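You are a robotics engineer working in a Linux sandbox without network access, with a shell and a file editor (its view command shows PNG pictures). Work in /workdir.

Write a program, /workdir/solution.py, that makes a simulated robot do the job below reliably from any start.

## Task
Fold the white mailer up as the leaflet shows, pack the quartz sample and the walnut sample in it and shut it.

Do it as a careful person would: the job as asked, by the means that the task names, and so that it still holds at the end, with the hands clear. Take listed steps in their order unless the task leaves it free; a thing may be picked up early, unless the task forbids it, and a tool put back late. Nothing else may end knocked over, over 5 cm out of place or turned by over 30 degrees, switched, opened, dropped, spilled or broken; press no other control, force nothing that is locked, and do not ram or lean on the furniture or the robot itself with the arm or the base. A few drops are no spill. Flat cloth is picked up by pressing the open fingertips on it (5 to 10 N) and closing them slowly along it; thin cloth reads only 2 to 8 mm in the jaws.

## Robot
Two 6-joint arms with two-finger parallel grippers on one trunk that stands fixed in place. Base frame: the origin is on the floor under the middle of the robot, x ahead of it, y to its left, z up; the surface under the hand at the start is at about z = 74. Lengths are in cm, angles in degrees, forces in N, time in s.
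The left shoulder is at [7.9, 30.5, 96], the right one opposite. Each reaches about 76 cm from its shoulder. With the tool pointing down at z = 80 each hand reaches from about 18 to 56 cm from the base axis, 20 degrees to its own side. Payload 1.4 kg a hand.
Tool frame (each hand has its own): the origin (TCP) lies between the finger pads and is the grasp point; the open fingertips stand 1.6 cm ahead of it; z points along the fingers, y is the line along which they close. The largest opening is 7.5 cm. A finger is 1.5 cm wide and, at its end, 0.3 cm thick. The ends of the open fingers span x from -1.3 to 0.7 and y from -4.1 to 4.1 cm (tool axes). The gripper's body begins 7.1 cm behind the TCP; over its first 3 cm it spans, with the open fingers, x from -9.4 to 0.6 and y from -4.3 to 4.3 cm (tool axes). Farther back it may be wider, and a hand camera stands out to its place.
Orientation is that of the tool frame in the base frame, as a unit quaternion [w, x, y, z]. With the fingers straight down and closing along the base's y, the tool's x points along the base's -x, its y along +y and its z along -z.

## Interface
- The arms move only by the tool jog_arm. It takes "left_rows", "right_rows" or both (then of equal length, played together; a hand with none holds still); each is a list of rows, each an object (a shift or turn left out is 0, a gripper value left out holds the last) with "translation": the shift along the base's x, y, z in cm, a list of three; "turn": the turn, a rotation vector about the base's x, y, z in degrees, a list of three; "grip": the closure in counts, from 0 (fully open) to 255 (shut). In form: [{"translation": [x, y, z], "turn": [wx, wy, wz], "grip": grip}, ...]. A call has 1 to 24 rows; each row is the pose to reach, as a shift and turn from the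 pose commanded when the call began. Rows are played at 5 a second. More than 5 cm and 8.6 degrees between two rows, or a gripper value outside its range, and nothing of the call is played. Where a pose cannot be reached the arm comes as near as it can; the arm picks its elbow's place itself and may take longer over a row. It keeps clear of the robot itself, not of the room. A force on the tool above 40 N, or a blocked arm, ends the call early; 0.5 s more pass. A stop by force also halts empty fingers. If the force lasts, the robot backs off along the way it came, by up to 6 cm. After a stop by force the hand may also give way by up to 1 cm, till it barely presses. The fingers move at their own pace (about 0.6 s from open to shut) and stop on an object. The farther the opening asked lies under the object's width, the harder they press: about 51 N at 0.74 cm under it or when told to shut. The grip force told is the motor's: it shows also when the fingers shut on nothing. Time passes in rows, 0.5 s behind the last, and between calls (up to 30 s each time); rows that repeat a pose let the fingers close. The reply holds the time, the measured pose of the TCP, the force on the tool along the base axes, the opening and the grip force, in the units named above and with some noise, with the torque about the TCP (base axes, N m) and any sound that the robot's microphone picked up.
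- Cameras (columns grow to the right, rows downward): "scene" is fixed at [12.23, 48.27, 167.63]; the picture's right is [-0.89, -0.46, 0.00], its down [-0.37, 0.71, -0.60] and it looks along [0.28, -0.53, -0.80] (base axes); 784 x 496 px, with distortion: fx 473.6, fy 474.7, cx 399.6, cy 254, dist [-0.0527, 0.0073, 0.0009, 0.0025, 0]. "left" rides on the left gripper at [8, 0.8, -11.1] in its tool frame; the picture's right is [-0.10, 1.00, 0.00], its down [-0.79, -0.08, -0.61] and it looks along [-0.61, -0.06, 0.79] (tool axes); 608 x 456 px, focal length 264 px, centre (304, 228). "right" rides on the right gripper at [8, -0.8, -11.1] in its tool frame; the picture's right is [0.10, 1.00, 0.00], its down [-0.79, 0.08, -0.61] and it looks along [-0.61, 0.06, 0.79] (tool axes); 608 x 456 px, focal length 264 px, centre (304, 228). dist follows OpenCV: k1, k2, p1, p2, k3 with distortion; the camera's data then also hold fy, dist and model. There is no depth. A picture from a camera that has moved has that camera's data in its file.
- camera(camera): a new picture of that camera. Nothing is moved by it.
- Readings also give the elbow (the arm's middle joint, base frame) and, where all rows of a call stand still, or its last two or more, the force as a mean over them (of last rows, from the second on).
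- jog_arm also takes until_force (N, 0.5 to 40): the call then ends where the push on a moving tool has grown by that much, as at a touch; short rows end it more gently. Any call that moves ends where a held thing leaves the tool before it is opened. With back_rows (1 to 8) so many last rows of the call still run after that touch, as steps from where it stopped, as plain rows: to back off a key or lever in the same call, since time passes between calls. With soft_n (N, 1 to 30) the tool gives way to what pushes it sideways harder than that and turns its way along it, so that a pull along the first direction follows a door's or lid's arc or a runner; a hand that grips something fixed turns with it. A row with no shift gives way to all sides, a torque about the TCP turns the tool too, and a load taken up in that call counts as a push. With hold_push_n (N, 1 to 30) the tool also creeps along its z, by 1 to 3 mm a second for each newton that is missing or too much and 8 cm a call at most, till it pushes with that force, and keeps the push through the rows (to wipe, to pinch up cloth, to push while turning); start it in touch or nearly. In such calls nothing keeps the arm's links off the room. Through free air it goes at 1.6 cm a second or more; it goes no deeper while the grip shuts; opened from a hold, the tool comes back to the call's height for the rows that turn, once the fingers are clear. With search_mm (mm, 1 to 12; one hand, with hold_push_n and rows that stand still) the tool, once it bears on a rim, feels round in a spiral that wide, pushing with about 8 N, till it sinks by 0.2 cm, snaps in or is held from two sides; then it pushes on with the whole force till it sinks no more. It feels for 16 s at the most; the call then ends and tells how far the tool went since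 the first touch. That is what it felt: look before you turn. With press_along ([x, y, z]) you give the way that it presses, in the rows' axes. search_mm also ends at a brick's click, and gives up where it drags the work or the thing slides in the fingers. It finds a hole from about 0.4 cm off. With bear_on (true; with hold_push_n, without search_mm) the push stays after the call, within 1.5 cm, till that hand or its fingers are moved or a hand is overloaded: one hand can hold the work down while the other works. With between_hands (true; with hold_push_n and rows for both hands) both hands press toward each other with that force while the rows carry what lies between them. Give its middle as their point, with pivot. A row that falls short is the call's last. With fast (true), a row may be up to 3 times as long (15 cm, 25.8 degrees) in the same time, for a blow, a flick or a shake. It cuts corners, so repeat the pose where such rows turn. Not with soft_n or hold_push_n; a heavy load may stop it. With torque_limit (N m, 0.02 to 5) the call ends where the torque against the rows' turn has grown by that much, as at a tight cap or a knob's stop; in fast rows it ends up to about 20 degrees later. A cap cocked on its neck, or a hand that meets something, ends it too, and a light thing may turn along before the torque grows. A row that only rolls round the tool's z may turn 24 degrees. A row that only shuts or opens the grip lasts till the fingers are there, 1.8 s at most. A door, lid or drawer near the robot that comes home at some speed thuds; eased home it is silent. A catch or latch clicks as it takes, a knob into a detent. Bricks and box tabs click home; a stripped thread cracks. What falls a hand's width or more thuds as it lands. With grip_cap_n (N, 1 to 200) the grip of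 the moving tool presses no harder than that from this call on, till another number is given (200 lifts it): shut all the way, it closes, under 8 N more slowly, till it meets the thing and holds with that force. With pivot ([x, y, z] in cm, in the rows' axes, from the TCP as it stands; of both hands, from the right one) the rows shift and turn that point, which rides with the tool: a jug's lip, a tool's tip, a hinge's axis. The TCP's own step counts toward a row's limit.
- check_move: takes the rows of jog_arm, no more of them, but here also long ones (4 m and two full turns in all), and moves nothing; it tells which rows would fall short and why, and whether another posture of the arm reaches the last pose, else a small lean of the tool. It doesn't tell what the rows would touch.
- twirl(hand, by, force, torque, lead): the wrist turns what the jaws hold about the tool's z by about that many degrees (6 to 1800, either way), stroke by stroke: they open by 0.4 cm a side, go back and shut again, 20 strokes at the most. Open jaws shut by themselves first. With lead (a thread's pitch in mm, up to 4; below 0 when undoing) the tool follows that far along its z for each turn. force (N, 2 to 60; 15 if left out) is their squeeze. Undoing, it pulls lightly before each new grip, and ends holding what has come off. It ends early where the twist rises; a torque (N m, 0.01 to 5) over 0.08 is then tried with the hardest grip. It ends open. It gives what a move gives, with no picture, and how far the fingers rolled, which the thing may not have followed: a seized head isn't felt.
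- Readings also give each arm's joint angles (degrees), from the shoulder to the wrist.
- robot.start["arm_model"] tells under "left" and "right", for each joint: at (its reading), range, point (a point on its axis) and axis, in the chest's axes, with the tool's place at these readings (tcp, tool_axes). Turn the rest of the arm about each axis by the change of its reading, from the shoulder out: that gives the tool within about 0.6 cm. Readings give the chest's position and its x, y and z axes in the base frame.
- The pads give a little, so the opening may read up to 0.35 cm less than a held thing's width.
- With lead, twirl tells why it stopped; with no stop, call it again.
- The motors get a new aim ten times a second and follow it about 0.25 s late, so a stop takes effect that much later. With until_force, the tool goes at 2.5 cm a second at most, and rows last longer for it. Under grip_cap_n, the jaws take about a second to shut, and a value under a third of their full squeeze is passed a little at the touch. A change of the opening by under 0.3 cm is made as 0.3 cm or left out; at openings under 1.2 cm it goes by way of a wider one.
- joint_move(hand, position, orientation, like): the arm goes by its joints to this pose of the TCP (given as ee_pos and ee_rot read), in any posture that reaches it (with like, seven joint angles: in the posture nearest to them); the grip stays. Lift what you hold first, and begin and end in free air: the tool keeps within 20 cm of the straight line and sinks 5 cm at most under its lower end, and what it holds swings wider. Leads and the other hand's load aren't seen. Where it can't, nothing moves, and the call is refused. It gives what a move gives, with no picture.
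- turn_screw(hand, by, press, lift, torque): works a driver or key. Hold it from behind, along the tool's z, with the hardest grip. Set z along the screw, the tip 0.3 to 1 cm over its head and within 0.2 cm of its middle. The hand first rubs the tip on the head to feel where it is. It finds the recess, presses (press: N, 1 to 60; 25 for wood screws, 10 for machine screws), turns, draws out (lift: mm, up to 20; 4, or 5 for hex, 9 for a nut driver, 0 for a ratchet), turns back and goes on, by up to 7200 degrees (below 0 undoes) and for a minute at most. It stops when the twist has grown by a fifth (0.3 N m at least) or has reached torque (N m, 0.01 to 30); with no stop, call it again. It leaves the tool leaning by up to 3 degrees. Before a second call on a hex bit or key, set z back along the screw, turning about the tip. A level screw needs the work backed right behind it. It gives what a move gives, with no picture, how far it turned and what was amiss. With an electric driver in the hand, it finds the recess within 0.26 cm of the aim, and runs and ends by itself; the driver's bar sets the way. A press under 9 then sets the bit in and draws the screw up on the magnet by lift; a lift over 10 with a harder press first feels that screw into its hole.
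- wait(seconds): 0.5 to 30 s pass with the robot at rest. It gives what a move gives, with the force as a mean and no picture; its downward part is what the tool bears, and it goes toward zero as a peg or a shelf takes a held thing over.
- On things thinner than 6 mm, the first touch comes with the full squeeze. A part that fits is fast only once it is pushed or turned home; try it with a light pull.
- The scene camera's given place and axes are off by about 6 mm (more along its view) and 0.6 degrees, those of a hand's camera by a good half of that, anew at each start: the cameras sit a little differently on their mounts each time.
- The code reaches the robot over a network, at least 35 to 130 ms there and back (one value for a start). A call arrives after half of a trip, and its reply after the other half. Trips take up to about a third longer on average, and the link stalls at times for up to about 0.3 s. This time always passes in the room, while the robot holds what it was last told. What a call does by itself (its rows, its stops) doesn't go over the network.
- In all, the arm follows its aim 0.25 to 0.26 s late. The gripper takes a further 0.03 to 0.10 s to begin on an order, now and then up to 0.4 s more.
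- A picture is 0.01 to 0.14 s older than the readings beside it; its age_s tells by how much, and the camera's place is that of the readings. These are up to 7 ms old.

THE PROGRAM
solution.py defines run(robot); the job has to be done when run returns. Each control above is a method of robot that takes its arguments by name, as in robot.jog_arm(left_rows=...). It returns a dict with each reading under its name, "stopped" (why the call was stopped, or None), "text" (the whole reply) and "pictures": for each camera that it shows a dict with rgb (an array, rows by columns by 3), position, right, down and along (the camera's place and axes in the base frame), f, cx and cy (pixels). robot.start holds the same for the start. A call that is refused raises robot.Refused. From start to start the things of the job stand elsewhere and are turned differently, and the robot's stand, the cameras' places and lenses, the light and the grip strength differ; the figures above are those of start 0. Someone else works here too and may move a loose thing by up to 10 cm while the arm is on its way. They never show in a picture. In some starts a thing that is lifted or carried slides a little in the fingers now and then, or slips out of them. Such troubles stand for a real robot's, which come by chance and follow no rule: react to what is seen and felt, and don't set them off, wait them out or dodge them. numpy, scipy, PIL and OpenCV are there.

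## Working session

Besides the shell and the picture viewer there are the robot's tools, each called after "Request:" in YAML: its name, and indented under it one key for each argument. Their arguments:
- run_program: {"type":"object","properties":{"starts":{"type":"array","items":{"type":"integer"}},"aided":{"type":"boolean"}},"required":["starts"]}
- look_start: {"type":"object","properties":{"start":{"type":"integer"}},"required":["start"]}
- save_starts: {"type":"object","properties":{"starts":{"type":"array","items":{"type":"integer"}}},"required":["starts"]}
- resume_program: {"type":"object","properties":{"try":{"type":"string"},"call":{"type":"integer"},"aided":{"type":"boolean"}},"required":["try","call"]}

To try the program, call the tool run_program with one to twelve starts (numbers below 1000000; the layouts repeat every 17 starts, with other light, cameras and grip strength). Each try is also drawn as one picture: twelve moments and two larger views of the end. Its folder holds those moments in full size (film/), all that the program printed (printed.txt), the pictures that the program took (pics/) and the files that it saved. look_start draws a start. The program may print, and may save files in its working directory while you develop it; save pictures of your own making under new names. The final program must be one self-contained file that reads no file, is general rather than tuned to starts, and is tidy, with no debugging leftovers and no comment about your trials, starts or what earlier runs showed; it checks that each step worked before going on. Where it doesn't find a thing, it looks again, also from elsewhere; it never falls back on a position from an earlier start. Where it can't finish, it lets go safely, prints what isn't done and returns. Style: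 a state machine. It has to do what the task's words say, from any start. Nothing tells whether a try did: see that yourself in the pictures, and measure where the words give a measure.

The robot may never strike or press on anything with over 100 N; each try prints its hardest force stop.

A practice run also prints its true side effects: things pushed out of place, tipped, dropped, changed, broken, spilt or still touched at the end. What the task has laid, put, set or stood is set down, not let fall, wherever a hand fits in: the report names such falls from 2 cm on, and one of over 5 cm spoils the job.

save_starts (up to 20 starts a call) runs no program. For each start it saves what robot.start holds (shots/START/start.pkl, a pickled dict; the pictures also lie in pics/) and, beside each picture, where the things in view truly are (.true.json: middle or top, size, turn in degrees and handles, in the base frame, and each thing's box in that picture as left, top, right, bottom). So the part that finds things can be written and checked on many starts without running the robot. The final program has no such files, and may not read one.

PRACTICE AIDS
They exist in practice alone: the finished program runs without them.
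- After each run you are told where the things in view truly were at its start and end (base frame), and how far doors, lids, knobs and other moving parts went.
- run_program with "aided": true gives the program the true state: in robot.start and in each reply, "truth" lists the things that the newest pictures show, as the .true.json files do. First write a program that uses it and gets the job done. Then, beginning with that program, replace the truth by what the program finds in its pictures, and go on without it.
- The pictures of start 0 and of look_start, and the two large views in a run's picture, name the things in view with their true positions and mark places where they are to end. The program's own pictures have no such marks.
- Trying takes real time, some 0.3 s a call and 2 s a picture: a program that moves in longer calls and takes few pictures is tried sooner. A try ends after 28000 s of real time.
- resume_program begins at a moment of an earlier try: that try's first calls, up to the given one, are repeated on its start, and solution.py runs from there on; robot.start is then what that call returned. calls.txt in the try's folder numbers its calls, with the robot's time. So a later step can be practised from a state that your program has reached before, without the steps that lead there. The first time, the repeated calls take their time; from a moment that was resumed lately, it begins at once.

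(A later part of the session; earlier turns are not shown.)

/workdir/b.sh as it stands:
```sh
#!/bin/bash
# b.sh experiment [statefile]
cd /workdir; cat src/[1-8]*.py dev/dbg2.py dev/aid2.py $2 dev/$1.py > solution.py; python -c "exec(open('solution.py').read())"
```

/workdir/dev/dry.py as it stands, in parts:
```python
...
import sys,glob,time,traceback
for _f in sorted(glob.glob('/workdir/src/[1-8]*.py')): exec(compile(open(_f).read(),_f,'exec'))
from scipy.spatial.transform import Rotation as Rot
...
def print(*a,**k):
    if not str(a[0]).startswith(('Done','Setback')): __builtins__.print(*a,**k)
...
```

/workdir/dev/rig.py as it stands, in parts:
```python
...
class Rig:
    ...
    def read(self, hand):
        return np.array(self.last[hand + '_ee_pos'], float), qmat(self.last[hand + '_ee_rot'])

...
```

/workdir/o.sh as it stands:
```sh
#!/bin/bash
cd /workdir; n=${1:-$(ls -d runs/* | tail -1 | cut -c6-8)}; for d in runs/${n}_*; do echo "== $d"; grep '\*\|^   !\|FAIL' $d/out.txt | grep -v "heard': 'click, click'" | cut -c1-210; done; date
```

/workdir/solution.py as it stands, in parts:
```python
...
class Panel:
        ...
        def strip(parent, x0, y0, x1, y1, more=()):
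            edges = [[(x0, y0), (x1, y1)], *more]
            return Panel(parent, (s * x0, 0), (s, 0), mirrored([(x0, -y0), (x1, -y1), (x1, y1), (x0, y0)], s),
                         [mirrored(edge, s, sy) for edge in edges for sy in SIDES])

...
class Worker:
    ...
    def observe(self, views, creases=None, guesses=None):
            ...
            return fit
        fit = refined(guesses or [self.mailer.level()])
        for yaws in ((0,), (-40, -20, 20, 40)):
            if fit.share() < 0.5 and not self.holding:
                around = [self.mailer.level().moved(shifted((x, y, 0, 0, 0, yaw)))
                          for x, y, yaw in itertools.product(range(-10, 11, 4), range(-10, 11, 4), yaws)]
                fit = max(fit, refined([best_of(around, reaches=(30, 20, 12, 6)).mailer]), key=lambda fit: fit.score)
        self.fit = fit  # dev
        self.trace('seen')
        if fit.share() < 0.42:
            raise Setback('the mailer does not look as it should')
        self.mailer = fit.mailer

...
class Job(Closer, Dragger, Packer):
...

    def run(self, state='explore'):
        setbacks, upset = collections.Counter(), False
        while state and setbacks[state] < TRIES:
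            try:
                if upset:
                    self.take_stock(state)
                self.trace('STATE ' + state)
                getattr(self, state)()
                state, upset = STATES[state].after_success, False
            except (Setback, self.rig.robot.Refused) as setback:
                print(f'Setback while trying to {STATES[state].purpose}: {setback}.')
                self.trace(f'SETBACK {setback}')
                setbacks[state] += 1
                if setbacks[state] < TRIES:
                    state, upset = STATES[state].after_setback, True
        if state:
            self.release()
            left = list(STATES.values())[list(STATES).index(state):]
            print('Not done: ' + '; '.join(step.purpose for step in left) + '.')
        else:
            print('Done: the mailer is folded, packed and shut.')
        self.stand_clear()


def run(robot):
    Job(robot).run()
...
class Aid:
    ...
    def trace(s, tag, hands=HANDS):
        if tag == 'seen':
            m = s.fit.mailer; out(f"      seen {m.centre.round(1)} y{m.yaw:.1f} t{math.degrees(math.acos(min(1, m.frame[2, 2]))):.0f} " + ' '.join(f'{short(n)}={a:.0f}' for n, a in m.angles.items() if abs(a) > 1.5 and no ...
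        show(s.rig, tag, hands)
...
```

```bash
cd /workdir; cat $(ls -d runs/* | tail -1)/out.txt | cut -c1-230
```

```text
[2 t=0 w0.1] *take_front: [30.5, 18.2, 74.2] y-179.0 t0 
SAVE 2
[5 t=253 w0.3] *lever 2.4 14: [30.5, 18.2, 74.2] y-179.0 t0 
      seen [30.2 18.2 74.2] y-179.6 t0  (0.91 of 231)
[8 t=253] seen: [30.5, 18.2, 74.2] y-179.0 t0 
      seen [30 18.3 75.3] y-179.6 t5 o+=-7 (0.88 of 209)
[13 t=257] seen: [30.3, 18.2, 75.5] y-180.0 t5 o+=-8
      seen [29.8 18.2 77.3] y-179.6 t15 o+=-8 (0.88 of 172)
[17 t=260] seen: [29.9, 18.2, 77.4] y-180.0 t14 o+=-8
[19 t=266] pinched: [30.0, 18.2, 76.7] y-180.0 t11 front=20 o+=-8 | l s[0.1 0.4 -0.8] F[-1 -0 2] o0.2 | r s[0.4 -0 -0.6] F[-0 -0 4] o0.0
      seen [30.8 17.8 75] y179.8 t7 front=12 back=6 (0.91 of 267)
[25 t=272] seen: [30.6, 18.0, 74.8] y180.0 t5 front=19 back=5
* [25] misfit [0.2 -0.2] -0 {'front': -7} share 0.91
[25 t=272 w2.1] *start_back: [30.6, 18.0, 74.8] y180.0 t5 front=19 back=5
SAVE 25
      seen [41.2 11.7 74.7] y-178.0 t5 front=13 back=5 (0.95 of 322)
[30 t=279] seen: [41.2, 11.8, 74.5] y-178.0 t4 front=19 back=4
* [30] misfit [0 -0.1] 0 {'front': -7} share 0.95
[32 t=287] pinned: [41.2, 11.8, 74.5] y-178.0 t4 front=19 back=4 | l s[0 0.1 -0.4] F[-1 0 3] o0.2 | r s[-0 -0.5 -1.1] F[-1 -3 6] o0.0
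[34 t=299] swung 96: [41.4, 5.9, 79.8] y-177.0 t93 front=8 | l s[0.1 -0.7 0] F[4 -1 3] o0.2 | r s[-0 -0.5 -1.1] F[-0 -2 6] o0.0
      seen [41.2 11.3 74.8] y-178.2 t8 front=10 back=47 (0.91 of 287)
[40 t=306] seen: [41.3, 11.4, 74.7] y-178.0 t5 front=18 back=44
* [40] misfit [-0.1 -0.1] -0 {'front': -9} share 0.91
[40 t=306 w5.5] *raise_back: [41.3, 11.4, 74.7] y-178.0 t5 front=18 back=44
SAVE 40
FAIL RuntimeError('until') ['run:2076', 't:2179']
```

```bash
cd /workdir; cat > dev/final.py <<'E'
# builds the final file: no traces, no dev lines
import glob, re, sys
text = ''.join(open(f).read() for f in sorted(glob.glob('/workdir/src/[1-8]*.py')))
lines = [l for l in text.split('\n') if not l.strip().startswith('self.trace(') and not l.rstrip().endswith('# dev')]
text = '\n'.join(lines)
text = text.replace("    def run(self, state='explore'):\n        setbacks, upset = collections.Counter(), False\n",
                    "    def run(self):\n        state, setbacks, upset = 'explore', collections.Counter(), False\n")
text = re.sub(r'\n+(?=# -{20})', '\n\n\n', text)
text = re.sub(r'(# -{20}.*\n(?:#.*\n)*)\n+(?=def |class )', r'\1\n\n', text)
text = re.sub(r'\n{4,}', '\n\n\n', text).rstrip('\n') + '\n'
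assert 'trace' not in text and 'truth' not in text
compile(text, 'solution.py', 'exec')
open(sys.argv[1], 'w').write(text)
print(len(text.split('\n')), 'lines; longest', max(map(len, text.split('\n'))))
E
python dev/final.py /tmp/final.py; python -m pyflakes /tmp/final.py; python -m pycodestyle --max-line-length=130 /tmp/final.py | head; head -20 /tmp/final.py; echo "MAXSB=4" > /tmp/s.txt; ./b.sh c18 /tmp/s.txt
```

```text
2058 lines; longest 132
import collections
import itertools
import math
import re

import cv2
import numpy as np


# ------------------------------------------------------------------ geometry
# Poses are 4 x 4 matrices; lengths are in cm, angles in degrees.

BENCH = 74.0
X, Y, Z = np.eye(3)


def unit(v):
    v = np.asarray(v, float)
    return v / np.linalg.norm(v)
python3.13: No module named pyflakes
python3.13: No module named pycodestyle
```

Request:
run_program:
  starts: [25,36,17,30]
  aided: true

```text
start 25: the program ran to its end; ended at 1371 s after 644 calls; force stops 0; side effects: none; picture: runs/062_start25/film.png
truly, at the start (base frame, cm): white mailer middle [45.5, -9.2, 74.1], turned -124.0 degrees; quartz sample middle [55.4, 28.0, 74.9], turned -78.0 degrees; white mailer inside top [45.8, -9.4, 74.3], turned -124.0 degrees; walnut sample middle [43.3, -39.7, 74.9], turned -2.0 degrees; white mailer left front ear middle [45.0, 5.6, 74.1], turned to -0.0 degrees (shut 90.0, open 0.0); white mailer front wall middle [38.2, -4.3, 74.1], turned to 0.0 degrees (shut 90.0, open 0.0); white mailer left outer wall middle [52.7, 1.6, 74.1], turned to -0.0 degrees (shut 90.0, open 0.0); white mailer left wall top middle [54.7, 4.5, 74.1], turned to 0.0 degrees (shut 90.0, open 0.0); white mailer left inner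 wall middle [56.6, 7.4, 74.1], turned to 0.0 degrees (shut 90.0, open 0.0); white mailer right front ear middle [31.6, -14.3, 74.1], turned to -0.0 degrees (shut 90.0, open 0.0); white mailer left back ear middle [59.3, -4.1, 74.1], turned to 0.0 degrees (shut 90.0, open 0.0); white mailer right outer wall middle [38.2, -19.9, 74.1], turned to -0.0 degrees (shut 90.0, open 0.0); white mailer right inner wall middle [34.3, -25.7, 74.1], turned to 0.0 degrees (shut 90.0, open 0.0); white mailer back wall middle [52.8, -14.1, 74.1], turned to -0.0 degrees (shut 90.0, open 0.0); white mailer right wall top middle [36.2, -22.8, 74.1], turned to 0.0 degrees (shut 90.0, open 0.0); white mailer right back ear middle [45.9, -24.0, 74.1], turned to 0.0 degrees (shut 90.0, open 0.0)
truly, at the end (base frame, cm): white mailer front wall middle [37.5, 12.1, 77.3], turned to 89.5 degrees (shut 90.0, open 0.0); white mailer right wall top middle [28.1, 6.3, 80.4], turned to 92.4 degrees (shut 90.0, open 0.0); white mailer lid middle [37.6, 6.4, 80.2], turned to 91.5 degrees (shut 90.0, open 0.0); white mailer left wall top middle [47.1, 6.6, 80.4], turned to 92.4 degrees (shut 90.0, open 0.0)
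truly, parts that move: white mailer left front ear turns from 90 (shut) to 0 (open) degrees: -0 at the start, -26.2 to 146.1 on the way, 89.5 at the end; white mailer front wall turns from 90 (shut) to 0 (open) degrees: 0 at the start, 0 to 147.6 on the way, 89.5 at the end; white mailer left outer wall turns from 90 (shut) to 0 (open) degrees: -0 at the start, -1 to 90.4 on the way, 89.6 at the end; white mailer left wall top turns from 90 (shut) to 0 (open) degrees: 0 at the start, 0 to 99.2 on the way, 92.4 at the end; white mailer left inner wall turns from 90 (shut) to 0 (open) degrees: 0 at the start, 0 to 106.9 on the way, 87 at the end; white mailer right front ear turns from 90 (shut) to 0 (open) degrees: -0 at the start, -10.6 to 152.6 on the way, 89.5 at the end; white mailer left back ear turns from 90 (shut) to 0 (open) degrees: 0 at the start, -44.5 to 153.8 on the way, 89.5 at the end; white mailer right outer wall turns from 90 (shut) to 0 (open) degrees: -0 at the start, -9.5 to 90.4 on the way, 89.6 at the end
Setback while trying to tuck the flap in: the tuck flap is not behind the front wall.
Done: the mailer is folded, packed and shut.

start 36: the program ran to its end; ended at 1396 s after 634 calls; force stops 0; side effects: none; picture: runs/062_start36/film.png
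truly, at the start (base frame, cm): white mailer middle [53.5, 13.6, 74.1], turned 126.0 degrees; quartz sample middle [28.4, 30.8, 74.9], turned 176.0 degrees; white mailer inside top [53.2, 13.4, 74.3], turned 126.0 degrees; walnut sample middle [45.6, -16.4, 74.9], turned 115.0 degrees; white mailer tuck flap middle [32.8, -1.7, 74.1], turned to -0.0 degrees (shut 90.0, open 0.0); white mailer lid middle [39.5, 3.2, 74.1], turned to -0.0 degrees (shut 90.0, open 0.0); white mailer right lid wing middle [32.9, 12.1, 74.1], turned to 0.0 degrees (shut 90.0, open 0.0); white mailer left lid wing middle [46.0, -5.7, 74.1], turned to 0.0 degrees (shut 90.0, open 0.0); white mailer right back ear middle [39.5, 18.1, 74.1], turned to 0.0 degrees (shut 90.0, open 0.0); white mailer back wall middle [46.4, 8.4, 74.1], turned to -0.0 degrees (shut 90.0, open 0.0); white mailer right inner wall middle [41.7, 29.6, 74.1], turned to 0.0 degrees (shut 90.0, open 0.0); white mailer right wall top middle [43.8, 26.9, 74.1], turned to 0.0 degrees (shut 90.0, open 0.0); white mailer right outer wall middle [45.8, 24.1, 74.1], turned to -0.0 degrees (shut 90.0, open 0.0); white mailer left back ear middle [53.7, -1.2, 74.1], turned to 0.0 degrees (shut 90.0, open 0.0); white mailer right front ear middle [53.4, 28.4, 74.1], turned to -0.0 degrees (shut 90.0, open 0.0); white mailer left outer wall middle [61.3, 3.1, 74.1], turned to -0.0 degrees (shut 90.0, open 0.0)
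truly, at the end (base frame, cm): white mailer front wall middle [38.2, 12.3, 77.3], turned to 89.5 degrees (shut 90.0, open 0.0); white mailer lid middle [38.2, 6.6, 80.2], turned to 91.5 degrees (shut 90.0, open 0.0); mailer leaflet middle [68.8, -43.4, 87.3], turned -91.0 degrees; white mailer left wall top middle [47.8, 6.8, 80.4], turned to 92.5 degrees (shut 90.0, open 0.0)
truly, parts that move: white mailer tuck flap turns from 90 (shut) to 0 (open) degrees: -0 at the start, -0 to 112 on the way, 88.1 at the end; white mailer lid turns from 90 (shut) to 0 (open) degrees: -0 at the start, -3.9 to 91.5 on the way, 91.5 at the end; white mailer right lid wing turns from 90 (shut) to 0 (open) degrees: 0 at the start, 0 to 161 on the way, 95 at the end; white mailer left lid wing turns from 90 (shut) to 0 (open) degrees: 0 at the start, 0 to 161 on the way, 95 at the end; white mailer right back ear turns from 90 (shut) to 0 (open) degrees: 0 at the start, -37.2 to 147 on the way, 89.5 at the end; white mailer back wall turns from 90 (shut) to 0 (open) degrees: -0 at the start, -1.1 to 150.5 on the way, 90.9 at the end; white mailer right inner wall turns from 90 (shut) to 0 (open) degrees: 0 at the start, 0 to 107.5 on the way, 86.8 at the end; white mailer right wall top turns from 90 (shut) to 0 (open) degrees: 0 at the start, 0 to 99.3 on the way, 92.5 at the end
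Setback while trying to tuck the flap in: the tuck flap is not behind the front wall.
Done: the mailer is folded, packed and shut.

start 17: the program ran to its end; ended at 1346 s after 637 calls; force stops 0; side effects: none; picture: runs/062_start17/film.png
truly, at the start (base frame, cm): white mailer middle [48.6, -21.3, 74.1], turned -39.0 degrees; quartz sample middle [49.8, 19.7, 74.9], turned -124.0 degrees; white mailer inside top [48.8, -21.0, 74.3], turned -39.0 degrees; walnut sample middle [32.3, -52.7, 74.9], turned -122.0 degrees; white mailer left front ear middle [33.8, -20.5, 74.1], turned to -0.0 degrees (shut 90.0, open 0.0); white mailer front wall middle [43.0, -28.1, 74.1], turned to 0.0 degrees (shut 90.0, open 0.0); white mailer left outer wall middle [38.5, -13.1, 74.1], turned to -0.0 degrees (shut 90.0, open 0.0); white mailer left wall top middle [35.8, -10.9, 74.1], turned to 0.0 degrees (shut 90.0, open 0.0); white mailer right front ear middle [52.4, -35.6, 74.1], turned to -0.0 degrees (shut 90.0, open 0.0); white mailer left inner wall middle [33.1, -8.8, 74.1], turned to 0.0 degrees (shut 90.0, open 0.0); white mailer right outer wall middle [58.7, -29.5, 74.1], turned to -0.0 degrees (shut 90.0, open 0.0); white mailer left back ear middle [44.7, -7.0, 74.1], turned to 0.0 degrees (shut 90.0, open 0.0); white mailer back wall middle [54.1, -14.5, 74.1], turned to -0.0 degrees (shut 90.0, open 0.0); white mailer right wall top middle [61.4, -31.7, 74.1], turned to 0.0 degrees (shut 90.0, open 0.0); white mailer right inner wall middle [64.0, -33.9, 74.1], turned to 0.0 degrees (shut 90.0, open 0.0); white mailer right back ear middle [63.3, -22.2, 74.1], turned to 0.0 degrees (shut 90.0, open 0.0)
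truly, at the end (base frame, cm): white mailer front wall middle [37.9, 12.0, 77.3], turned to 89.4 degrees (shut 90.0, open 0.0); white mailer tuck flap middle [37.9, 11.7, 77.2], turned to 88.2 degrees (shut 90.0, open 0.0); white mailer right wall top middle [28.4, 6.3, 80.4], turned to 92.4 degrees (shut 90.0, open 0.0); white mailer right lid wing middle [29.5, 6.2, 77.9], turned to 96.0 degrees (shut 90.0, open 0.0); white mailer right outer wall middle [28.1, 6.3, 77.3], turned to 89.6 degrees (shut 90.0, open 0.0); white mailer lid middle [38.0, 6.3, 80.2], turned to 91.3 degrees (shut 90.0, open 0.0); white mailer left wall top middle [47.5, 6.4, 80.4], turned to 92.6 degrees (shut 90.0, open 0.0)
truly, parts that move: white mailer left front ear turns from 90 (shut) to 0 (open) degrees: -0 at the start, -29.1 to 151 on the way, 89.5 at the end; white mailer front wall turns from 90 (shut) to 0 (open) degrees: 0 at the start, 0 to 148.9 on the way, 89.4 at the end; white mailer left outer wall turns from 90 (shut) to 0 (open) degrees: -0 at the start, -0.7 to 90.5 on the way, 89.6 at the end; white mailer left wall top turns from 90 (shut) to 0 (open) degrees: 0 at the start, 0 to 93.1 on the way, 92.6 at the end; white mailer right front ear turns from 90 (shut) to 0 (open) degrees: -0 at the start, -29.1 to 147.3 on the way, 89.5 at the end; white mailer left inner wall turns from 90 (shut) to 0 (open) degrees: 0 at the start, 0 to 100.1 on the way, 86.8 at the end; white mailer right outer wall turns from 90 (shut) to 0 (open) degrees: -0 at the start, -9.5 to 90.4 on the way, 89.6 at the end; white mailer left back ear turns from 90 (shut) to 0 (open) degrees: 0 at the start, -27.8 to 154.4 on the way, 89.5 at the end
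Done: the mailer is folded, packed and shut.

start 30: the program ran to its end; ended at 1399 s after 661 calls; force stops 0; side effects: none; picture: runs/062_start30/film.png
truly, at the start (base frame, cm): white mailer middle [44.4, -20.4, 74.1], turned -60.0 degrees; quartz sample middle [48.6, 5.9, 74.9], turned -73.0 degrees; white mailer inside top [44.7, -20.2, 74.3], turned -60.0 degrees; walnut sample middle [42.7, -53.8, 74.9], turned -155.0 degrees; white mailer right front ear middle [42.8, -35.2, 74.1], turned to -0.0 degrees (shut 90.0, open 0.0)
truly, at the end (base frame, cm): white mailer front wall middle [38.0, 12.0, 77.3], turned to 89.5 degrees (shut 90.0, open 0.0); white mailer lid middle [38.0, 6.2, 80.2], turned to 91.5 degrees (shut 90.0, open 0.0)
truly, parts that move: white mailer right front ear turns from 90 (shut) to 0 (open) degrees: -0 at the start, -26.6 to 146.4 on the way, 89.5 at the end; white mailer right wall top turns from 90 (shut) to 0 (open) degrees: 0 at the start, 0 to 98.3 on the way, 92.7 at the end; white mailer right outer wall turns from 90 (shut) to 0 (open) degrees: -0 at the start, -7.7 to 90.4 on the way, 89.6 at the end; white mailer front wall turns from 90 (shut) to 0 (open) degrees: 0 at the start, 0 to 147.7 on the way, 89.5 at the end; white mailer right back ear turns from 90 (shut) to 0 (open) degrees: 0 at the start, -36.1 to 148.5 on the way, 89.5 at the end; white mailer left front ear turns from 90 (shut) to 0 (open) degrees: -0 at the start, -26.6 to 151.6 on the way, 89.5 at the end; white mailer back wall turns from 90 (shut) to 0 (open) degrees: -0 at the start, -1.2 to 150.3 on the way, 90.9 at the end; white mailer left outer wall turns from 90 (shut) to 0 (open) degrees: -0 at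 the start, -0.9 to 90.4 on the way, 89.6 at the end
Done: the mailer is folded, packed and shut.
```

```bash
cd /workdir; ./o.sh
```

```text
== runs/062_start17
[0 t=0 w0.0] *explore: [48.6, -21.3, 74.1] y-39.0 t0 
[67 t=119 w5.7] *clear_samples: [48.6, -21.3, 74.1] y-39.0 t0 
[75 t=142 w6.9] *drag_blank: [48.6, -21.3, 74.1] y-39.0 t0 
[153 t=299 w16.8] *take_front: [35.7, 13.6, 74.2] y-178.0 t0 
[156 t=308 w17.2] *lever 3.2 24: [35.7, 13.6, 74.2] y-178.0 t0 
[172 t=323 w18.7] *start_back: [35.5, 13.1, 74.7] y180.0 t5 front=18 back=5
[187 t=356 w22.5] *raise_back: [41.1, 11.1, 74.6] y-179.0 t5 front=19 back=44
[197 t=388 w26.5] *start_front: [41.2, 11.1, 74.1] y-179.0 t0 front=26 be-=-12 back=85 be+=-12?
[208 t=420 w29.5] *raise_front: [41.3, 11.0, 74.1] y-179.0 t0 front=61 be-=-12 back=84 be+=-12
[229 t=469 w32.9] *fold_ears: [41.1, 11.1, 74.1] y-179.0 t0 fe-=-13 fe+=-13 be-=-12 be+=-12
[305 t=662 w50.5] *make_sides: [37.8, 4.2, 74.1] y-92.0 t0 back=74
[407 t=859 w72.6] *pack_samples: [38.1, 3.9, 74.1] y-92.0 t0 
[471 t=1001 w81.1] *fold_wings: [41.0, 2.7, 74.1] y-128.0 t0 
* q[41.2, 4.1] in[-1.2 -0.7 1] t0 w[40.5, 2.6] in[0.4 -0.3 2.8] t0
[533 t=1132 w93.6] *lower_lid: [36.9, -0.1, 74.1] y-92.0 t0 w-=94 w+=96
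[580 t=1228 w100.3] *crease_tuck: [37.9, 6.2, 74.1] y-180.0 t0 w-=94 lid=50 w+=96
[599 t=1260 w103.1] *tuck_in: [38.0, 6.3, 74.1] y-180.0 t0 w-=94? tuck=64 lid=53 w+=96
[612 t=1286 w105.7] *press_lid: [38.0, 6.3, 74.1] y-180.0 t0 w-=94? tuck=103 lid=71 w+=96
[634 t=1345 w109.8] *end: [38.0, 6.4, 74.1] y-180.0 t0? w-=94? tuck=88? lid=91 w+=96 | l s[-0 0.2 -0] F[0 1 -0] o0.0 | r s[-0.3 -0.3 -0.6] F[0 -0 0] o6.01
* q[39.2, 6.9] in[-1.2 -0.5 1] t0 w[37.6, 6.7] in[0.4 -0.3 2.8] t0
== runs/062_start25
[0 t=0 w0.0] *explore: [45.5, -9.2, 74.1] y-124.0 t0 
[67 t=131 w6.3] *clear_samples: [45.5, -9.2, 74.1] y-124.0 t0 
[84 t=174 w8.5] *drag_blank: [45.5, -9.2, 74.1] y-124.0 t0 
[124 t=252 w13.4] *take_front: [39.9, 12.0, 74.2] y-175.0 t0 
[128 t=264 w13.8] *lever 3.5 24: [39.9, 12.0, 74.2] y-175.0 t0 
[144 t=279 w15.2] *start_back: [39.6, 11.6, 74.7] y-177.0 t5 front=19 back=4
* [159] misfit [0.1 -0.2] -0 {'front': -7} share 0.82
[159 t=310 w18.9] *raise_back: [41.0, 11.3, 74.6] y-178.0 t5 front=19 back=44
[181 t=379 w28.0] *start_front: [41.1, 11.1, 74.1] y-178.0 t0 front=26 be-=-20 be+=-20?
[192 t=412 w31.2] *raise_front: [41.1, 10.8, 74.1] y-178.0 t0 front=60 be-=-20 be+=-20
[213 t=459 w34.8] *fold_ears: [41.0, 10.9, 74.2] y-179.0 t0 fe-=-11 fe+=-11 be-=-20 be+=-20
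[292 t=658 w52.9] *make_sides: [38.0, 4.6, 74.1] y-92.0 t0 back=75 be+=85
   ! 317 stopped in row 3 (left hand): the held thing left the tool; the commanded pose is now the  {}
[408 t=877 w76.9] *pack_samples: [37.6, 2.7, 74.1] y-91.0 t0 
[468 t=1014 w85.0] *fold_wings: [43.1, 2.8, 74.1] y-128.0 t0 
* q[43.5, 3.7] in[-1 -0.2 1] t0 w[42.2, 2.5] in[0.8 -0.5 2.8] t0
[531 t=1146 w97.9] *lower_lid: [37.0, -0.5, 74.1] y-92.0 t0 w+=95 w-=95
[578 t=1242 w104.8] *crease_tuck: [37.6, 6.4, 74.1] y-179.0 t0 w+=95 lid=50 w-=95
[597 t=1273 w107.6] *tuck_in: [37.6, 6.3, 74.1] y-179.0 t0 w+=95? lid=53 w-=95? tuck=63
* ['tuck_in:1986']
[610 t=1299 w110.3] *SETBACK the tuck flap is not behind the front wall: [37.6, 6.4, 74.1] y-179.0 t0 w+=95? lid=71 w-=95? tuck=103 | l s[-0 0.1 -0] F[-1 1 -1] o4.86 | r s[-0.2 -0.2 -0.8] F[0 -1 1] o6.05
[620 t=1313 w111.5] *lower_lid: [37.6, 6.4, 74.1] y-179.0 t0 w+=95 lid=71 w-=95? tuck=103
[620 t=1313 w111.5] *crease_tuck: [37.6, 6.4, 74.1] y-179.0 t0 w+=95 lid=71 w-=95? tuck=103
[620 t=1313 w111.5] *tuck_in: [37.6, 6.4, 74.1] y-179.0 t0 w+=95 lid=71 w-=95? tuck=103
[620 t=1313 w111.5] *press_lid: [37.6, 6.4, 74.1] y-179.0 t0 w+=95 lid=71 w-=95? tuck=103
[641 t=1370 w114.8] *end: [37.6, 6.4, 74.1] y-179.0 t0 w+=95? lid=92 w-=95? tuck=88? | l s[0.1 0.3 -0] F[1 1 0] o0.0 | r s[-0.2 -0.4 -0.6] F[1 -1 0] o7.5
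* q[38.7, 6.7] in[-1.1 -0.3 1] t0 w[37.0, 6.9] in[0.6 -0.5 2.8] t0
== runs/062_start30
[0 t=0 w0.0] *explore: [44.4, -20.4, 74.1] y-60.0 t0 
[65 t=115 w5.5] *clear_samples: [44.4, -20.4, 74.1] y-60.0 t0 
[74 t=141 w6.9] *drag_blank: [44.4, -20.4, 74.1] y-60.0 t0 
[160 t=312 w17.3] *take_front: [41.0, 11.6, 74.2] y-176.0 t0 
[164 t=322 w17.8] *lever 3.2 24: [41.0, 11.6, 74.2] y-176.0 t0 
[180 t=337 w19.3] *start_back: [40.9, 11.5, 74.8] y-177.0 t6 front=18 back=5
[195 t=368 w22.9] *raise_back: [41.3, 11.2, 74.6] y-178.0 t5 front=18 back=44
[217 t=435 w30.9] *start_front: [41.8, 11.0, 74.1] y-178.0 t0 front=25 be+=-16? be-=-16
[228 t=467 w34.2] *raise_front: [42.0, 10.7, 74.1] y-178.0 t0 front=60 be+=-16 be-=-16
[249 t=517 w37.7] *fold_ears: [42.0, 10.7, 74.1] y-178.0 t0 fe+=-11 be+=-16 fe-=-11 be-=-16
[326 t=710 w55.3] *make_sides: [37.4, 3.9, 74.1] y-91.0 t0 back=76
[414 t=885 w74.5] *pack_samples: [37.7, 4.0, 74.1] y-90.0 t0 
[494 t=1056 w84.9] *fold_wings: [42.9, 2.7, 74.1] y-127.0 t0 
* q[43.0, 4.2] in[-1.3 -0.8 1] t0 w[42.1, 2.3] in[0.8 -0.4 2.8] t0
[557 t=1189 w97.7] *lower_lid: [36.0, 0.3, 74.1] y-90.0 t0 w-=94 w+=95
[604 t=1283 w103.9] *crease_tuck: [38.1, 6.5, 74.1] y-179.0 t0 w-=94 lid=54 w+=95
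* [623] misfit [-0.1 -0.1] 0 {'tuck': 6} share 0.76
[623 t=1314 w106.7] *tuck_in: [38.1, 6.2, 74.1] y-180.0 t0 w-=93? lid=51 tuck=61 w+=95?
[636 t=1339 w109.3] *press_lid: [38.0, 6.3, 74.1] y-180.0 t0 w-=93? lid=69 tuck=103 w+=95?
[658 t=1399 w113.8] *end: [38.0, 6.3, 74.1] y-180.0 t0? w-=93? lid=92 tuck=88? w+=95? | l s[-0 0.5 -0.4] F[1 0 0] o0.0 | r s[0.1 -0.3 0.1] F[0 -0 -0] o5.98
* q[39.3, 7.2] in[-1.3 -0.9 1] t0 w[37.3, 6.8] in[0.7 -0.5 2.8] t0
== runs/062_start36
[0 t=0 w0.0] *explore: [53.5, 13.6, 74.1] y126.0 t0 
[66 t=121 w6.0] *clear_samples: [53.5, 13.6, 74.1] y126.0 t0 
[82 t=168 w8.4] *drag_blank: [53.5, 13.6, 74.1] y126.0 t0 
[135 t=278 w15.2] *take_front: [30.6, 18.1, 74.2] y-180.0 t0 
[138 t=287 w15.6] *lever 2.5 16: [30.6, 18.1, 74.2] y-180.0 t0 
[158 t=306 w17.3] *start_back: [30.9, 17.9, 74.6] y179.0 t5 back=4 front=19
[173 t=340 w21.3] *raise_back: [41.7, 11.5, 74.6] y-178.0 t4 back=44 front=20
[195 t=408 w29.1] *start_front: [42.4, 11.4, 74.1] y-178.0 t0 be+=-17 be-=-17 front=25
[206 t=442 w32.3] *raise_front: [42.7, 11.3, 74.1] y-178.0 t0 be+=-17 back=86 be-=-17 front=61
[227 t=493 w36.1] *fold_ears: [42.8, 11.3, 74.1] y-179.0 t0 be+=-17 be-=-17 fe+=-11 fe-=-11
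[305 t=698 w55.2] *make_sides: [37.8, 4.2, 74.2] y-91.0 t0 back=76
   ! 329 stopped in row 3 (left hand): the held thing left the tool; the commanded pose is now the  {}
[399 t=886 w75.5] *pack_samples: [38.1, 3.7, 74.1] y-92.0 t0 
[459 t=1026 w83.9] *fold_wings: [41.3, 2.8, 74.1] y-128.0 t0 
* q[41.7, 4.0] in[-1.2 -0.4 1] t0 w[40.4, 2.4] in[0.9 -0.5 2.8] t0
[520 t=1160 w96.9] *lower_lid: [36.9, -0.4, 74.1] y-91.0 t0 w+=95 w-=95
[567 t=1260 w103.8] *crease_tuck: [38.2, 6.5, 74.1] y-179.0 t0 lid=50 w+=95 w-=95
[586 t=1293 w106.8] *tuck_in: [38.2, 6.5, 74.1] y-179.0 t0 tuck=63 lid=53 w+=95? w-=95?
* ['tuck_in:1986']
[599 t=1320 w109.3] *SETBACK the tuck flap is not behind the front wall: [38.2, 6.6, 74.1] y-179.0 t0 tuck=104 lid=69 w+=95? w-=95? | l s[0.1 0.1 0.1] F[1 0 -2] o4.85 | r s[-0.1 -0.3 -0.6] F[0 -2 2] o6.01
[609 t=1335 w110.5] *lower_lid: [38.2, 6.6, 74.1] y-179.0 t0? tuck=104 lid=69 w+=95 w-=95?
[609 t=1335 w110.5] *crease_tuck: [38.2, 6.6, 74.1] y-179.0 t0? tuck=104 lid=69 w+=95 w-=95?
[609 t=1335 w110.5] *tuck_in: [38.2, 6.6, 74.1] y-179.0 t0? tuck=104 lid=69 w+=95 w-=95?
[609 t=1335 w110.5] *press_lid: [38.2, 6.6, 74.1] y-179.0 t0? tuck=104 lid=69 w+=95 w-=95?
[631 t=1395 w113.9] *end: [38.2, 6.6, 74.1] y-179.0 t0? tuck=88? lid=92 w+=95 w-=95? | l s[-0 0.1 -0] F[-0 0 -1] o0.0 | r s[-0.1 -0.2 -0.4] F[2 -0 0] o7.49
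* q[39.4, 7.0] in[-1.2 -0.4 1] t0 w[37.4, 7.1] in[0.8 -0.5 2.8] t0
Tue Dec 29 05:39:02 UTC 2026
```

```bash
cd /workdir; for s in 25 36 17 30; do echo == $s; grep -A22 '\*tuck_in' runs/062_start$s/out.txt | grep 'seen\|let go' | cut -c1-220 | head -6; done
```

```text
== 25
[606 t=1295] let go: [37.6, 6.4, 74.1] y-179.0 t0 w+=95? lid=71 w-=95? tuck=103 | l s[0.1 0.2 0.1] F[-1 -1 -2] o4.86 | r s[-0.2 -0.2 -0.8] F[0 -2 0] o6.05
      seen [37.4 6.3 74.2] y-179.3 t0 lid=67 tuck=98 be+=83 w+=93 fe-=84 w-=96 (0.75 of 273)
[610 t=1299] seen: [37.6, 6.4, 74.1] y-179.0 t0 w+=95? lid=71 w-=95? tuck=103
      seen [37.6 6.4 74.2] y-179.1 t0 lid=71 tuck=98 be+=81 w+=93 fe-=84 w-=96 (0.82 of 397)
[620 t=1313] seen: [37.6, 6.4, 74.1] y-179.0 t0 w+=95 lid=71 w-=95? tuck=103
      seen [37.6 6.4 74.2] y-179.0 t0 lid=89 tuck=85 be+=80 w+=93 fe-=84 w-=96 (0.80 of 435)
== 36
[595 t=1316] let go: [38.2, 6.6, 74.1] y-179.0 t0 tuck=104 lid=69 w+=95? w-=95? | l s[0 0.1 0.3] F[-1 -0 -1] o4.85 | r s[-0.1 -0.2 -0.6] F[-0 -2 2] o6.01
      seen [38.1 6.5 74.2] y-179.2 t0 lid=69 tuck=98 be+=82 w+=96 fe-=83 w-=96 (0.76 of 221)
[599 t=1320] seen: [38.2, 6.6, 74.1] y-179.0 t0 tuck=104 lid=69 w+=95? w-=95?
      seen [38.1 6.6 74.2] y-179.1 t0 lid=69 tuck=98 be+=82 w+=96 fe-=83 w-=96 (0.87 of 352)
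[609 t=1335] seen: [38.2, 6.6, 74.1] y-179.0 t0? tuck=104 lid=69 w+=95 w-=95?
      seen [38.1 6.6 74.2] y-179.1 t0 lid=89 tuck=85 be+=82 w+=96 fe-=83 w-=96 (0.82 of 376)
== 17
[608 t=1282] let go: [38.0, 6.3, 74.1] y-180.0 t0 w-=94? tuck=103 lid=71 w+=96 | l s[0.1 0.1 0.2] F[-1 -1 -0] o4.86 | r s[-0.1 -0.2 -0.7] F[1 -1 2] o6.02
      seen [37.9 6.2 74.2] y-179.7 t0 lid=69 tuck=98 fe+=83 be+=83 w+=96 w-=95 (0.69 of 297)
[612 t=1286] seen: [38.0, 6.3, 74.1] y-180.0 t0 w-=94? tuck=103 lid=71 w+=96
      seen [37.9 6.3 74.2] y-179.5 t0 lid=89 tuck=85 fe+=82 be+=83 w+=96 w-=95 (0.79 of 371)
[628 t=1320] seen: [38.0, 6.4, 74.1] y-180.0 t0? w-=94? tuck=88 lid=91 w+=96
== 30
[632 t=1335] let go: [38.0, 6.2, 74.1] y-180.0 t0 w-=93? lid=69 tuck=103 w+=95? | l s[0 0.3 -0.2] F[0 0 -1] o4.9 | r s[-0 0.2 0.3] F[0 -2 1] o5.98
      seen [38 6.2 74.2] y-179.6 t0 lid=69 tuck=98 fe+=82 be+=83 w+=96 w-=94 (0.76 of 220)
[636 t=1339] seen: [38.0, 6.3, 74.1] y-180.0 t0 w-=93? lid=69 tuck=103 w+=95?
      seen [38 6.3 74.2] y-179.3 t0 lid=90 tuck=85 fe+=82 be+=83 w+=96 w-=94 (0.83 of 338)
[652 t=1374] seen: [38.0, 6.3, 74.1] y-180.0 t0? w-=93? lid=92 tuck=88 w+=95?
```

View /workdir/runs/062_start36/film.png

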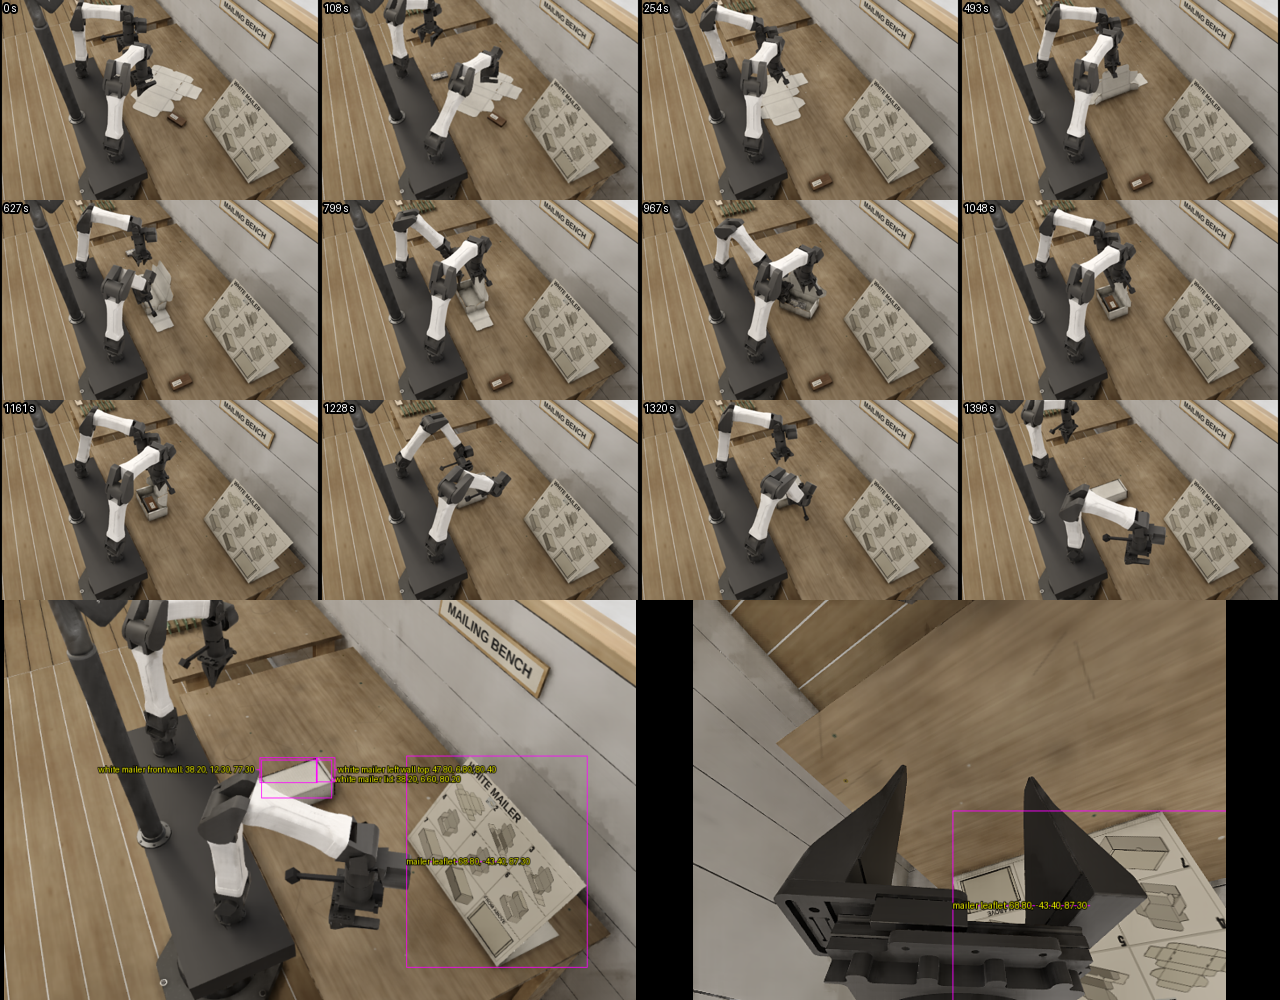

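```bash
cd /workdir; for s in 25 36 17 30; do echo == $s; grep -E 'pinched|light|dragged|seated|click|nudged|bend 160' runs/062_start$s/out.txt | sed -E 's/\[[0-9.]+, [-0-9.]+, 7[0-9.]+\] y-?[0-9.]+ //' | cut -c1-150 | tail -n +2; done; ls runs/062_start36/pics | head -8; du -sh runs/062_start36 runs/062_start36/log.pkl runs; df -h /workdir | tail -1
```

```text
== 25
[305 t=684] nudged: t0 be+=85 | l s[-0 0 0] F[4 1 -2] o0.0 | r s[0.1 -0.1 -0.7] F[-3 -6 16] o0.24
[315 t=719] bend 160: t0 r-=99 i-=58 be+=85 | l s[-0.7 -0.1 -0.4] F[-1 3 5] o2.82 | r s[-0.2 -0.3 -0.7] F[-2 -6 12] o0.24
[316 t=721] pinched: t0 i-=70 be+=85 | l s[-0.6 0.8 -0.6] F[-0 4 11] o2.27 | r s[-0.2 -0.3 -0.7] F[-2 -7 11] o0.24
[319 t=726] light: t0 r-=73 i-=107 be+=85 | l s[-0.5 -0.5 -0.2] F[2 3 0] o0.91 | r s[-0.2 -0.4 -0.8] F[-1 -2 3] o0.24
   ! 320  {'heard': 'click, click'}
[320 t=728] dragged: t0 r-=80 i-=101 be+=85 | l s[-0.5 -0.6 -0.6] F[-4 5 19] o0.91 | r s[-0.2 -0.4 -0.8] F[1 -0 1] o0.24
[329 t=741] seated: t0 be+=85 | l s[-0.1 0.1 -0.7] F[-8 4 26] o0.0 | r s[-0.2 -0.4 -0.8] F[0 -0 1] o0.24
[371 t=822] bend 160: t0 i+=54 r+=99 | l s[-0.1 0.5 -0.5] F[-1 6 13] o0.24 | r s[-0.8 0.1 -0.9] F[-2 -3 3] o2.94
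[372 t=824] pinched: t0 i+=70 | l s[-0.1 0.5 -0.5] F[0 5 11] o0.24 | r s[-0.9 -0.8 -1.2] F[-2 -3 12] o2.21
[374 t=828] light: t0 r+=77 | l s[-0.1 0.5 -0.5] F[-2 5 12] o0.24 | r s[-0.8 0.1 -0.7] F[1 -4 -2] o1.78
[375 t=830] dragged: t0 r+=77 | l s[-0.1 0.5 -0.5] F[-1 6 13] o0.24 | r s[-0.8 0.1 -1.3] F[-1 -4 13] o1.78
[376 t=831] dragged: t0 r+=77 | l s[-0.1 0.5 -0.5] F[-0 5 11] o0.24 | r s[-0.7 0.2 -1.6] F[-6 -5 23] o1.79
[377 t=832] dragged: t0 r+=76 | l s[-0.1 0.5 -0.5] F[-1 5 12] o0.24 | r s[-0.8 0.2 -1.8] F[-7 -4 26] o1.82
[380 t=837] light: t0 i+=110 r+=70 | l s[0 0.6 -0.5] F[-2 5 12] o0.24 | r s[-0.6 0.5 -0.7] F[1 -5 -2] o0.9
[381 t=839] dragged: t0 i+=110 r+=70 | l s[-0 0.6 -0.5] F[0 3 10] o0.24 | r s[-0.5 0.5 -1.2] F[-4 -7 16] o0.9
[382 t=840] dragged: t0 i+=110 r+=70 | l s[-0 0.6 -0.5] F[-1 4 10] o0.24 | r s[-0.5 0.6 -1.5] F[-8 -8 27] o0.9
[383 t=841] dragged: t0 i+=109 r+=71 | l s[-0 0.6 -0.5] F[0 3 10] o0.24 | r s[-0.4 0.7 -1.6] F[-8 -7 29] o0.91
[386 t=847] light: t0 i+=107 r+=73 | l s[0 0.7 -0.5] F[-1 2 10] o0.24 | r s[-0.4 -0.1 -0.6] F[2 2 0] o0.9
[387 t=848] dragged: t0 i+=107 r+=74 | l s[-0 0.7 -0.5] F[-1 3 10] o0.24 | r s[-0.4 -0 -1.3] F[-6 -4 15] o0.9
   ! 388  {'heard': 'click, click'}
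[388 t=850] dragged: t0 i+=100 r+=80 | l s[-0 0.7 -0.5] F[-0 4 10] o0.24 | r s[-0.4 0.1 -1.5] F[-7 -4 22] o0.91
[399 t=864] seated: t0  | l s[-0 0.8 -0.5] F[-0 2 8] o0.24 | r s[-0.3 -0.1 -1.4] F[-6 -2 17] o0.0
== 36
[317 t=724] nudged: t0  | l s[-0.3 -0.1 0.2] F[4 0 -1] o0.0 | r s[-0 -0.1 -0.5] F[-3 -4 13] o0.23
[327 t=758] bend 160: t0 i-=56 | l s[-0.9 -0.2 -0.3] F[-1 2 4] o3.0 | r s[-0.1 -0.3 -0.5] F[-2 -6 13] o0.23
[328 t=760] pinched: t0 i-=77 | l s[-0.9 0.7 -0.5] F[-3 4 14] o2.18 | r s[-0.1 -0.3 -0.5] F[-2 -6 12] o0.23
[331 t=765] light: t2 i-=110 | l s[-0.6 -0.5 -0] F[1 5 -0] o0.89 | r s[-0.1 -0.3 -0.5] F[-1 -3 5] o0.23
[332 t=766] dragged: t0 i-=110 | l s[-0.6 -0.6 -0.5] F[-4 7 16] o0.92 | r s[-0.1 -0.3 -0.5] F[-0 -1 2] o0.23
   ! 333  {'heard': 'click, click'}
[333 t=768] dragged: t0 i-=101 | l s[-0.6 -0.6 -0.7] F[-5 6 22] o0.92 | r s[-0.1 -0.3 -0.5] F[-1 -2 3] o0.23
[341 t=780] seated: t0  | l s[0 -0.1 -0.6] F[-8 4 26] o0.0 | r s[-0.1 -0.3 -0.5] F[0 -1 2] o0.23
[369 t=840] bend 160: t0 i+=56 r+=99 | l s[-0 0.4 -0.4] F[-1 6 16] o0.23 | r s[-0.7 0.2 -0.7] F[-2 -5 5] o2.81
[370 t=842] pinched: t0 i+=70 | l s[-0 0.4 -0.4] F[-1 6 14] o0.23 | r s[-0.8 -0.7 -1] F[-2 -4 14] o2.15
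[372 t=846] light: t0 i+=97 r+=73 | l s[-0 0.4 -0.4] F[-1 4 14] o0.23 | r s[-0.7 0.1 -0.6] F[3 -1 2] o1.58
[373 t=848] dragged: t0 i+=98 r+=73 | l s[-0 0.4 -0.4] F[-1 6 14] o0.23 | r s[-0.7 0.2 -1.2] F[-3 -5 15] o1.55
[374 t=849] dragged: t0 i+=98 r+=73 | l s[-0 0.4 -0.4] F[-1 5 14] o0.23 | r s[-0.7 0.3 -1.4] F[-7 -6 25] o1.55
[375 t=850] dragged: t0 i+=99 r+=73 | l s[-0 0.4 -0.4] F[-0 5 14] o0.23 | r s[-0.8 0.4 -1.6] F[-7 -5 28] o1.58
   ! 378  {'heard': 'click, click'}
[378 t=855] light: t0 i+=100 r+=81 | l s[0 0.4 -0.4] F[-1 4 13] o0.23 | r s[-0.2 0.3 -0.3] F[1 -1 0] o0.89
[379 t=857] dragged: t0 i+=100 r+=81 | l s[-0 0.4 -0.4] F[-1 5 13] o0.23 | r s[-0.1 0.3 -0.9] F[-5 -5 15] o0.89
[390 t=873] seated: t0  | l s[-0 0.5 -0.4] F[-1 3 11] o0.23 | r s[-0.1 -0 -1.2] F[-7 -2 22] o0.0
== 17
[318 t=690] nudged: t0  | l s[-0.1 0 0.1] F[2 0 -1] o0.0 | r s[0 -0.2 -0.6] F[-3 -5 16] o0.23
[328 t=724] bend 160: t0 i-=56 | l s[-0.7 -0.3 -0.3] F[-2 3 5] o2.98 | r s[-0.2 -0.4 -0.6] F[-2 -6 12] o0.23
[329 t=726] pinched: t0 i-=74 | l s[-0.6 0.6 -0.6] F[-4 5 13] o2.24 | r s[-0.2 -0.4 -0.6] F[-2 -5 12] o0.23
   ! 330 stopped in row 3 (left hand): the held thing left the tool; the commanded pose is now the  {'heard': 'click, click'}
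[332 t=731] light: t0 i-=99 | l s[-0.2 -0.5 -0] F[4 2 -0] o0.91 | r s[-0.2 -0.4 -0.7] F[-1 -2 4] o0.23
[333 t=733] dragged: t0 i-=99 | l s[-0.2 -0.6 -0.6] F[-8 7 24] o0.92 | r s[-0.2 -0.4 -0.7] F[0 0 -1] o0.23
[341 t=744] seated: t0  | l s[0.1 0 -0.6] F[-8 3 24] o0.0 | r s[-0.3 -0.4 -0.7] F[0 -0 1] o0.23
[369 t=804] bend 160: t0 r+=99 i+=53 | l s[0 0.4 -0.4] F[-2 6 16] o0.23 | r s[-0.8 0.1 -0.9] F[1 -2 2] o2.96
[370 t=805] pinched: t0 i+=69 | l s[-0 0.4 -0.4] F[-1 7 15] o0.23 | r s[-0.8 -0.7 -1.2] F[-2 -4 11] o2.17
[372 t=809] light: t0 i+=78 | l s[0 0.4 -0.4] F[-0 6 15] o0.23 | r s[-0.8 -0.1 -0.6] F[3 -2 -2] o2.11
[373 t=811] dragged: t0 i+=78 | l s[0 0.4 -0.4] F[-0 6 14] o0.23 | r s[-0.7 -0 -1.2] F[-2 -5 12] o2.11
[374 t=812] dragged: t0 r+=85 i+=79 | l s[-0 0.4 -0.4] F[-0 6 14] o0.23 | r s[-0.7 0 -1.5] F[-6 -5 21] o2.11
[375 t=813] dragged: t0 r+=85 i+=79 | l s[-0 0.4 -0.4] F[0 6 14] o0.23 | r s[-0.8 0.1 -1.8] F[-6 -5 29] o2.12
[378 t=818] light: t0 r+=72 i+=108 | l s[0 0.4 -0.5] F[-2 6 16] o0.23 | r s[-0.5 0.5 -0.7] F[1 -4 -1] o0.95
[379 t=820] dragged: t0 r+=73 i+=108 | l s[0 0.4 -0.5] F[-0 5 13] o0.23 | r s[-0.5 0.6 -1.3] F[-3 -6 16] o0.9
[380 t=821] dragged: t0 r+=73 i+=107 | l s[-0 0.4 -0.4] F[-1 6 14] o0.23 | r s[-0.4 0.6 -1.6] F[-6 -8 26] o0.92
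[381 t=822] dragged: t0 r+=74 i+=106 | l s[-0 0.4 -0.4] F[-0 5 12] o0.23 | r s[-0.4 0.7 -1.6] F[-7 -7 29] o0.92
[384 t=827] light: t0 r+=74 i+=106 | l s[0 0.5 -0.5] F[-2 3 13] o0.23 | r s[-0.3 0 -0.5] F[-1 -1 0] o0.88
[385 t=829] dragged: t0 r+=74 i+=106 | l s[-0 0.5 -0.5] F[-0 4 11] o0.23 | r s[-0.2 0 -1.1] F[-6 -5 14] o0.88
[386 t=830] dragged: t0 r+=76 i+=105 | l s[-0 0.5 -0.5] F[-1 4 12] o0.23 | r s[-0.3 0.2 -1.4] F[-7 -4 22] o0.9
   ! 387  {'heard': 'click, click'}
[387 t=831] dragged: t0 r+=80 i+=100 | l s[-0 0.5 -0.5] F[-1 4 12] o0.23 | r s[-0.3 0.2 -1.6] F[-9 -4 28] o0.91
[398 t=846] seated: t0  | l s[-0.1 0.5 -0.4] F[-3 2 11] o0.23 | r s[-0.3 -0.2 -1.3] F[-6 -2 19] o0.0
== 30
[339 t=735] nudged: t0  | l s[-0.1 0.1 0.1] F[3 1 -2] o0.0 | r s[0.1 -0.2 -0.6] F[-2 -6 17] o0.24
[349 t=768] bend 160: t0 i-=57 | l s[-0.7 -0.3 -0.3] F[-2 3 3] o2.9 | r s[-0.3 -0.4 -0.7] F[-0 -5 12] o0.24
[350 t=770] pinched: t0 i-=84 | l s[-0.7 0.5 -0.6] F[-5 4 14] o2.03 | r s[-0.3 -0.4 -0.7] F[-1 -4 12] o0.24
   ! 351 stopped in row 3 (left hand): the held thing left the tool; the commanded pose is now the  {'heard': 'click, click'}
[353 t=776] light: t0 i-=99 | l s[-0 -0.5 0] F[0 2 0] o0.91 | r s[-0.2 -0.5 -0.8] F[1 -1 4] o0.24
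[354 t=778] dragged: t0 i-=99 | l s[-0 -0.5 -0.5] F[-8 6 22] o0.91 | r s[-0.3 -0.4 -0.7] F[0 -1 0] o0.24
[363 t=790] seated: t0  | l s[0.2 -0.2 -0.7] F[-8 2 27] o0.0 | r s[-0.3 -0.5 -0.7] F[0 -1 2] o0.24
[391 t=850] bend 160: t0 r+=98 i+=56 | l s[-0.1 0.4 -0.5] F[-2 6 13] o0.24 | r s[-0.7 0.1 -0.8] F[-2 -4 3] o2.83
[392 t=852] pinched: t0 i+=74 | l s[-0.1 0.4 -0.5] F[-1 5 13] o0.24 | r s[-0.7 -0.8 -1.1] F[-3 -2 11] o2.1
   ! 393 stopped in row 3 (right hand): the held thing left the tool; the commanded pose is now the {'heard': 'click, click'}
[395 t=858] light: t0 r+=81 i+=99 | l s[-0.1 0.4 -0.6] F[1 2 3] o0.24 | r s[-0.2 0.4 -0.1] F[-2 -5 2] o0.91
[396 t=860] dragged: t0 r+=81 i+=99 | l s[-0.1 0.4 -0.6] F[1 1 1] o0.24 | r s[-0.2 0.5 -0.8] F[-4 -3 18] o0.91
[405 t=872] seated: t0  | l s[-0.1 0.4 -0.6] F[0 2 2] o0.24 | r s[0 0.1 -0.8] F[-5 -3 22] o0.0
000_left.json
000_left.png
000_right.json
000_right.png
000_scene.json
000_scene.png
004_left.json
004_left.png
248M	runs/062_start36
2.0G	runs
/dev/vda        252G  3.7G   78G   5% /
```

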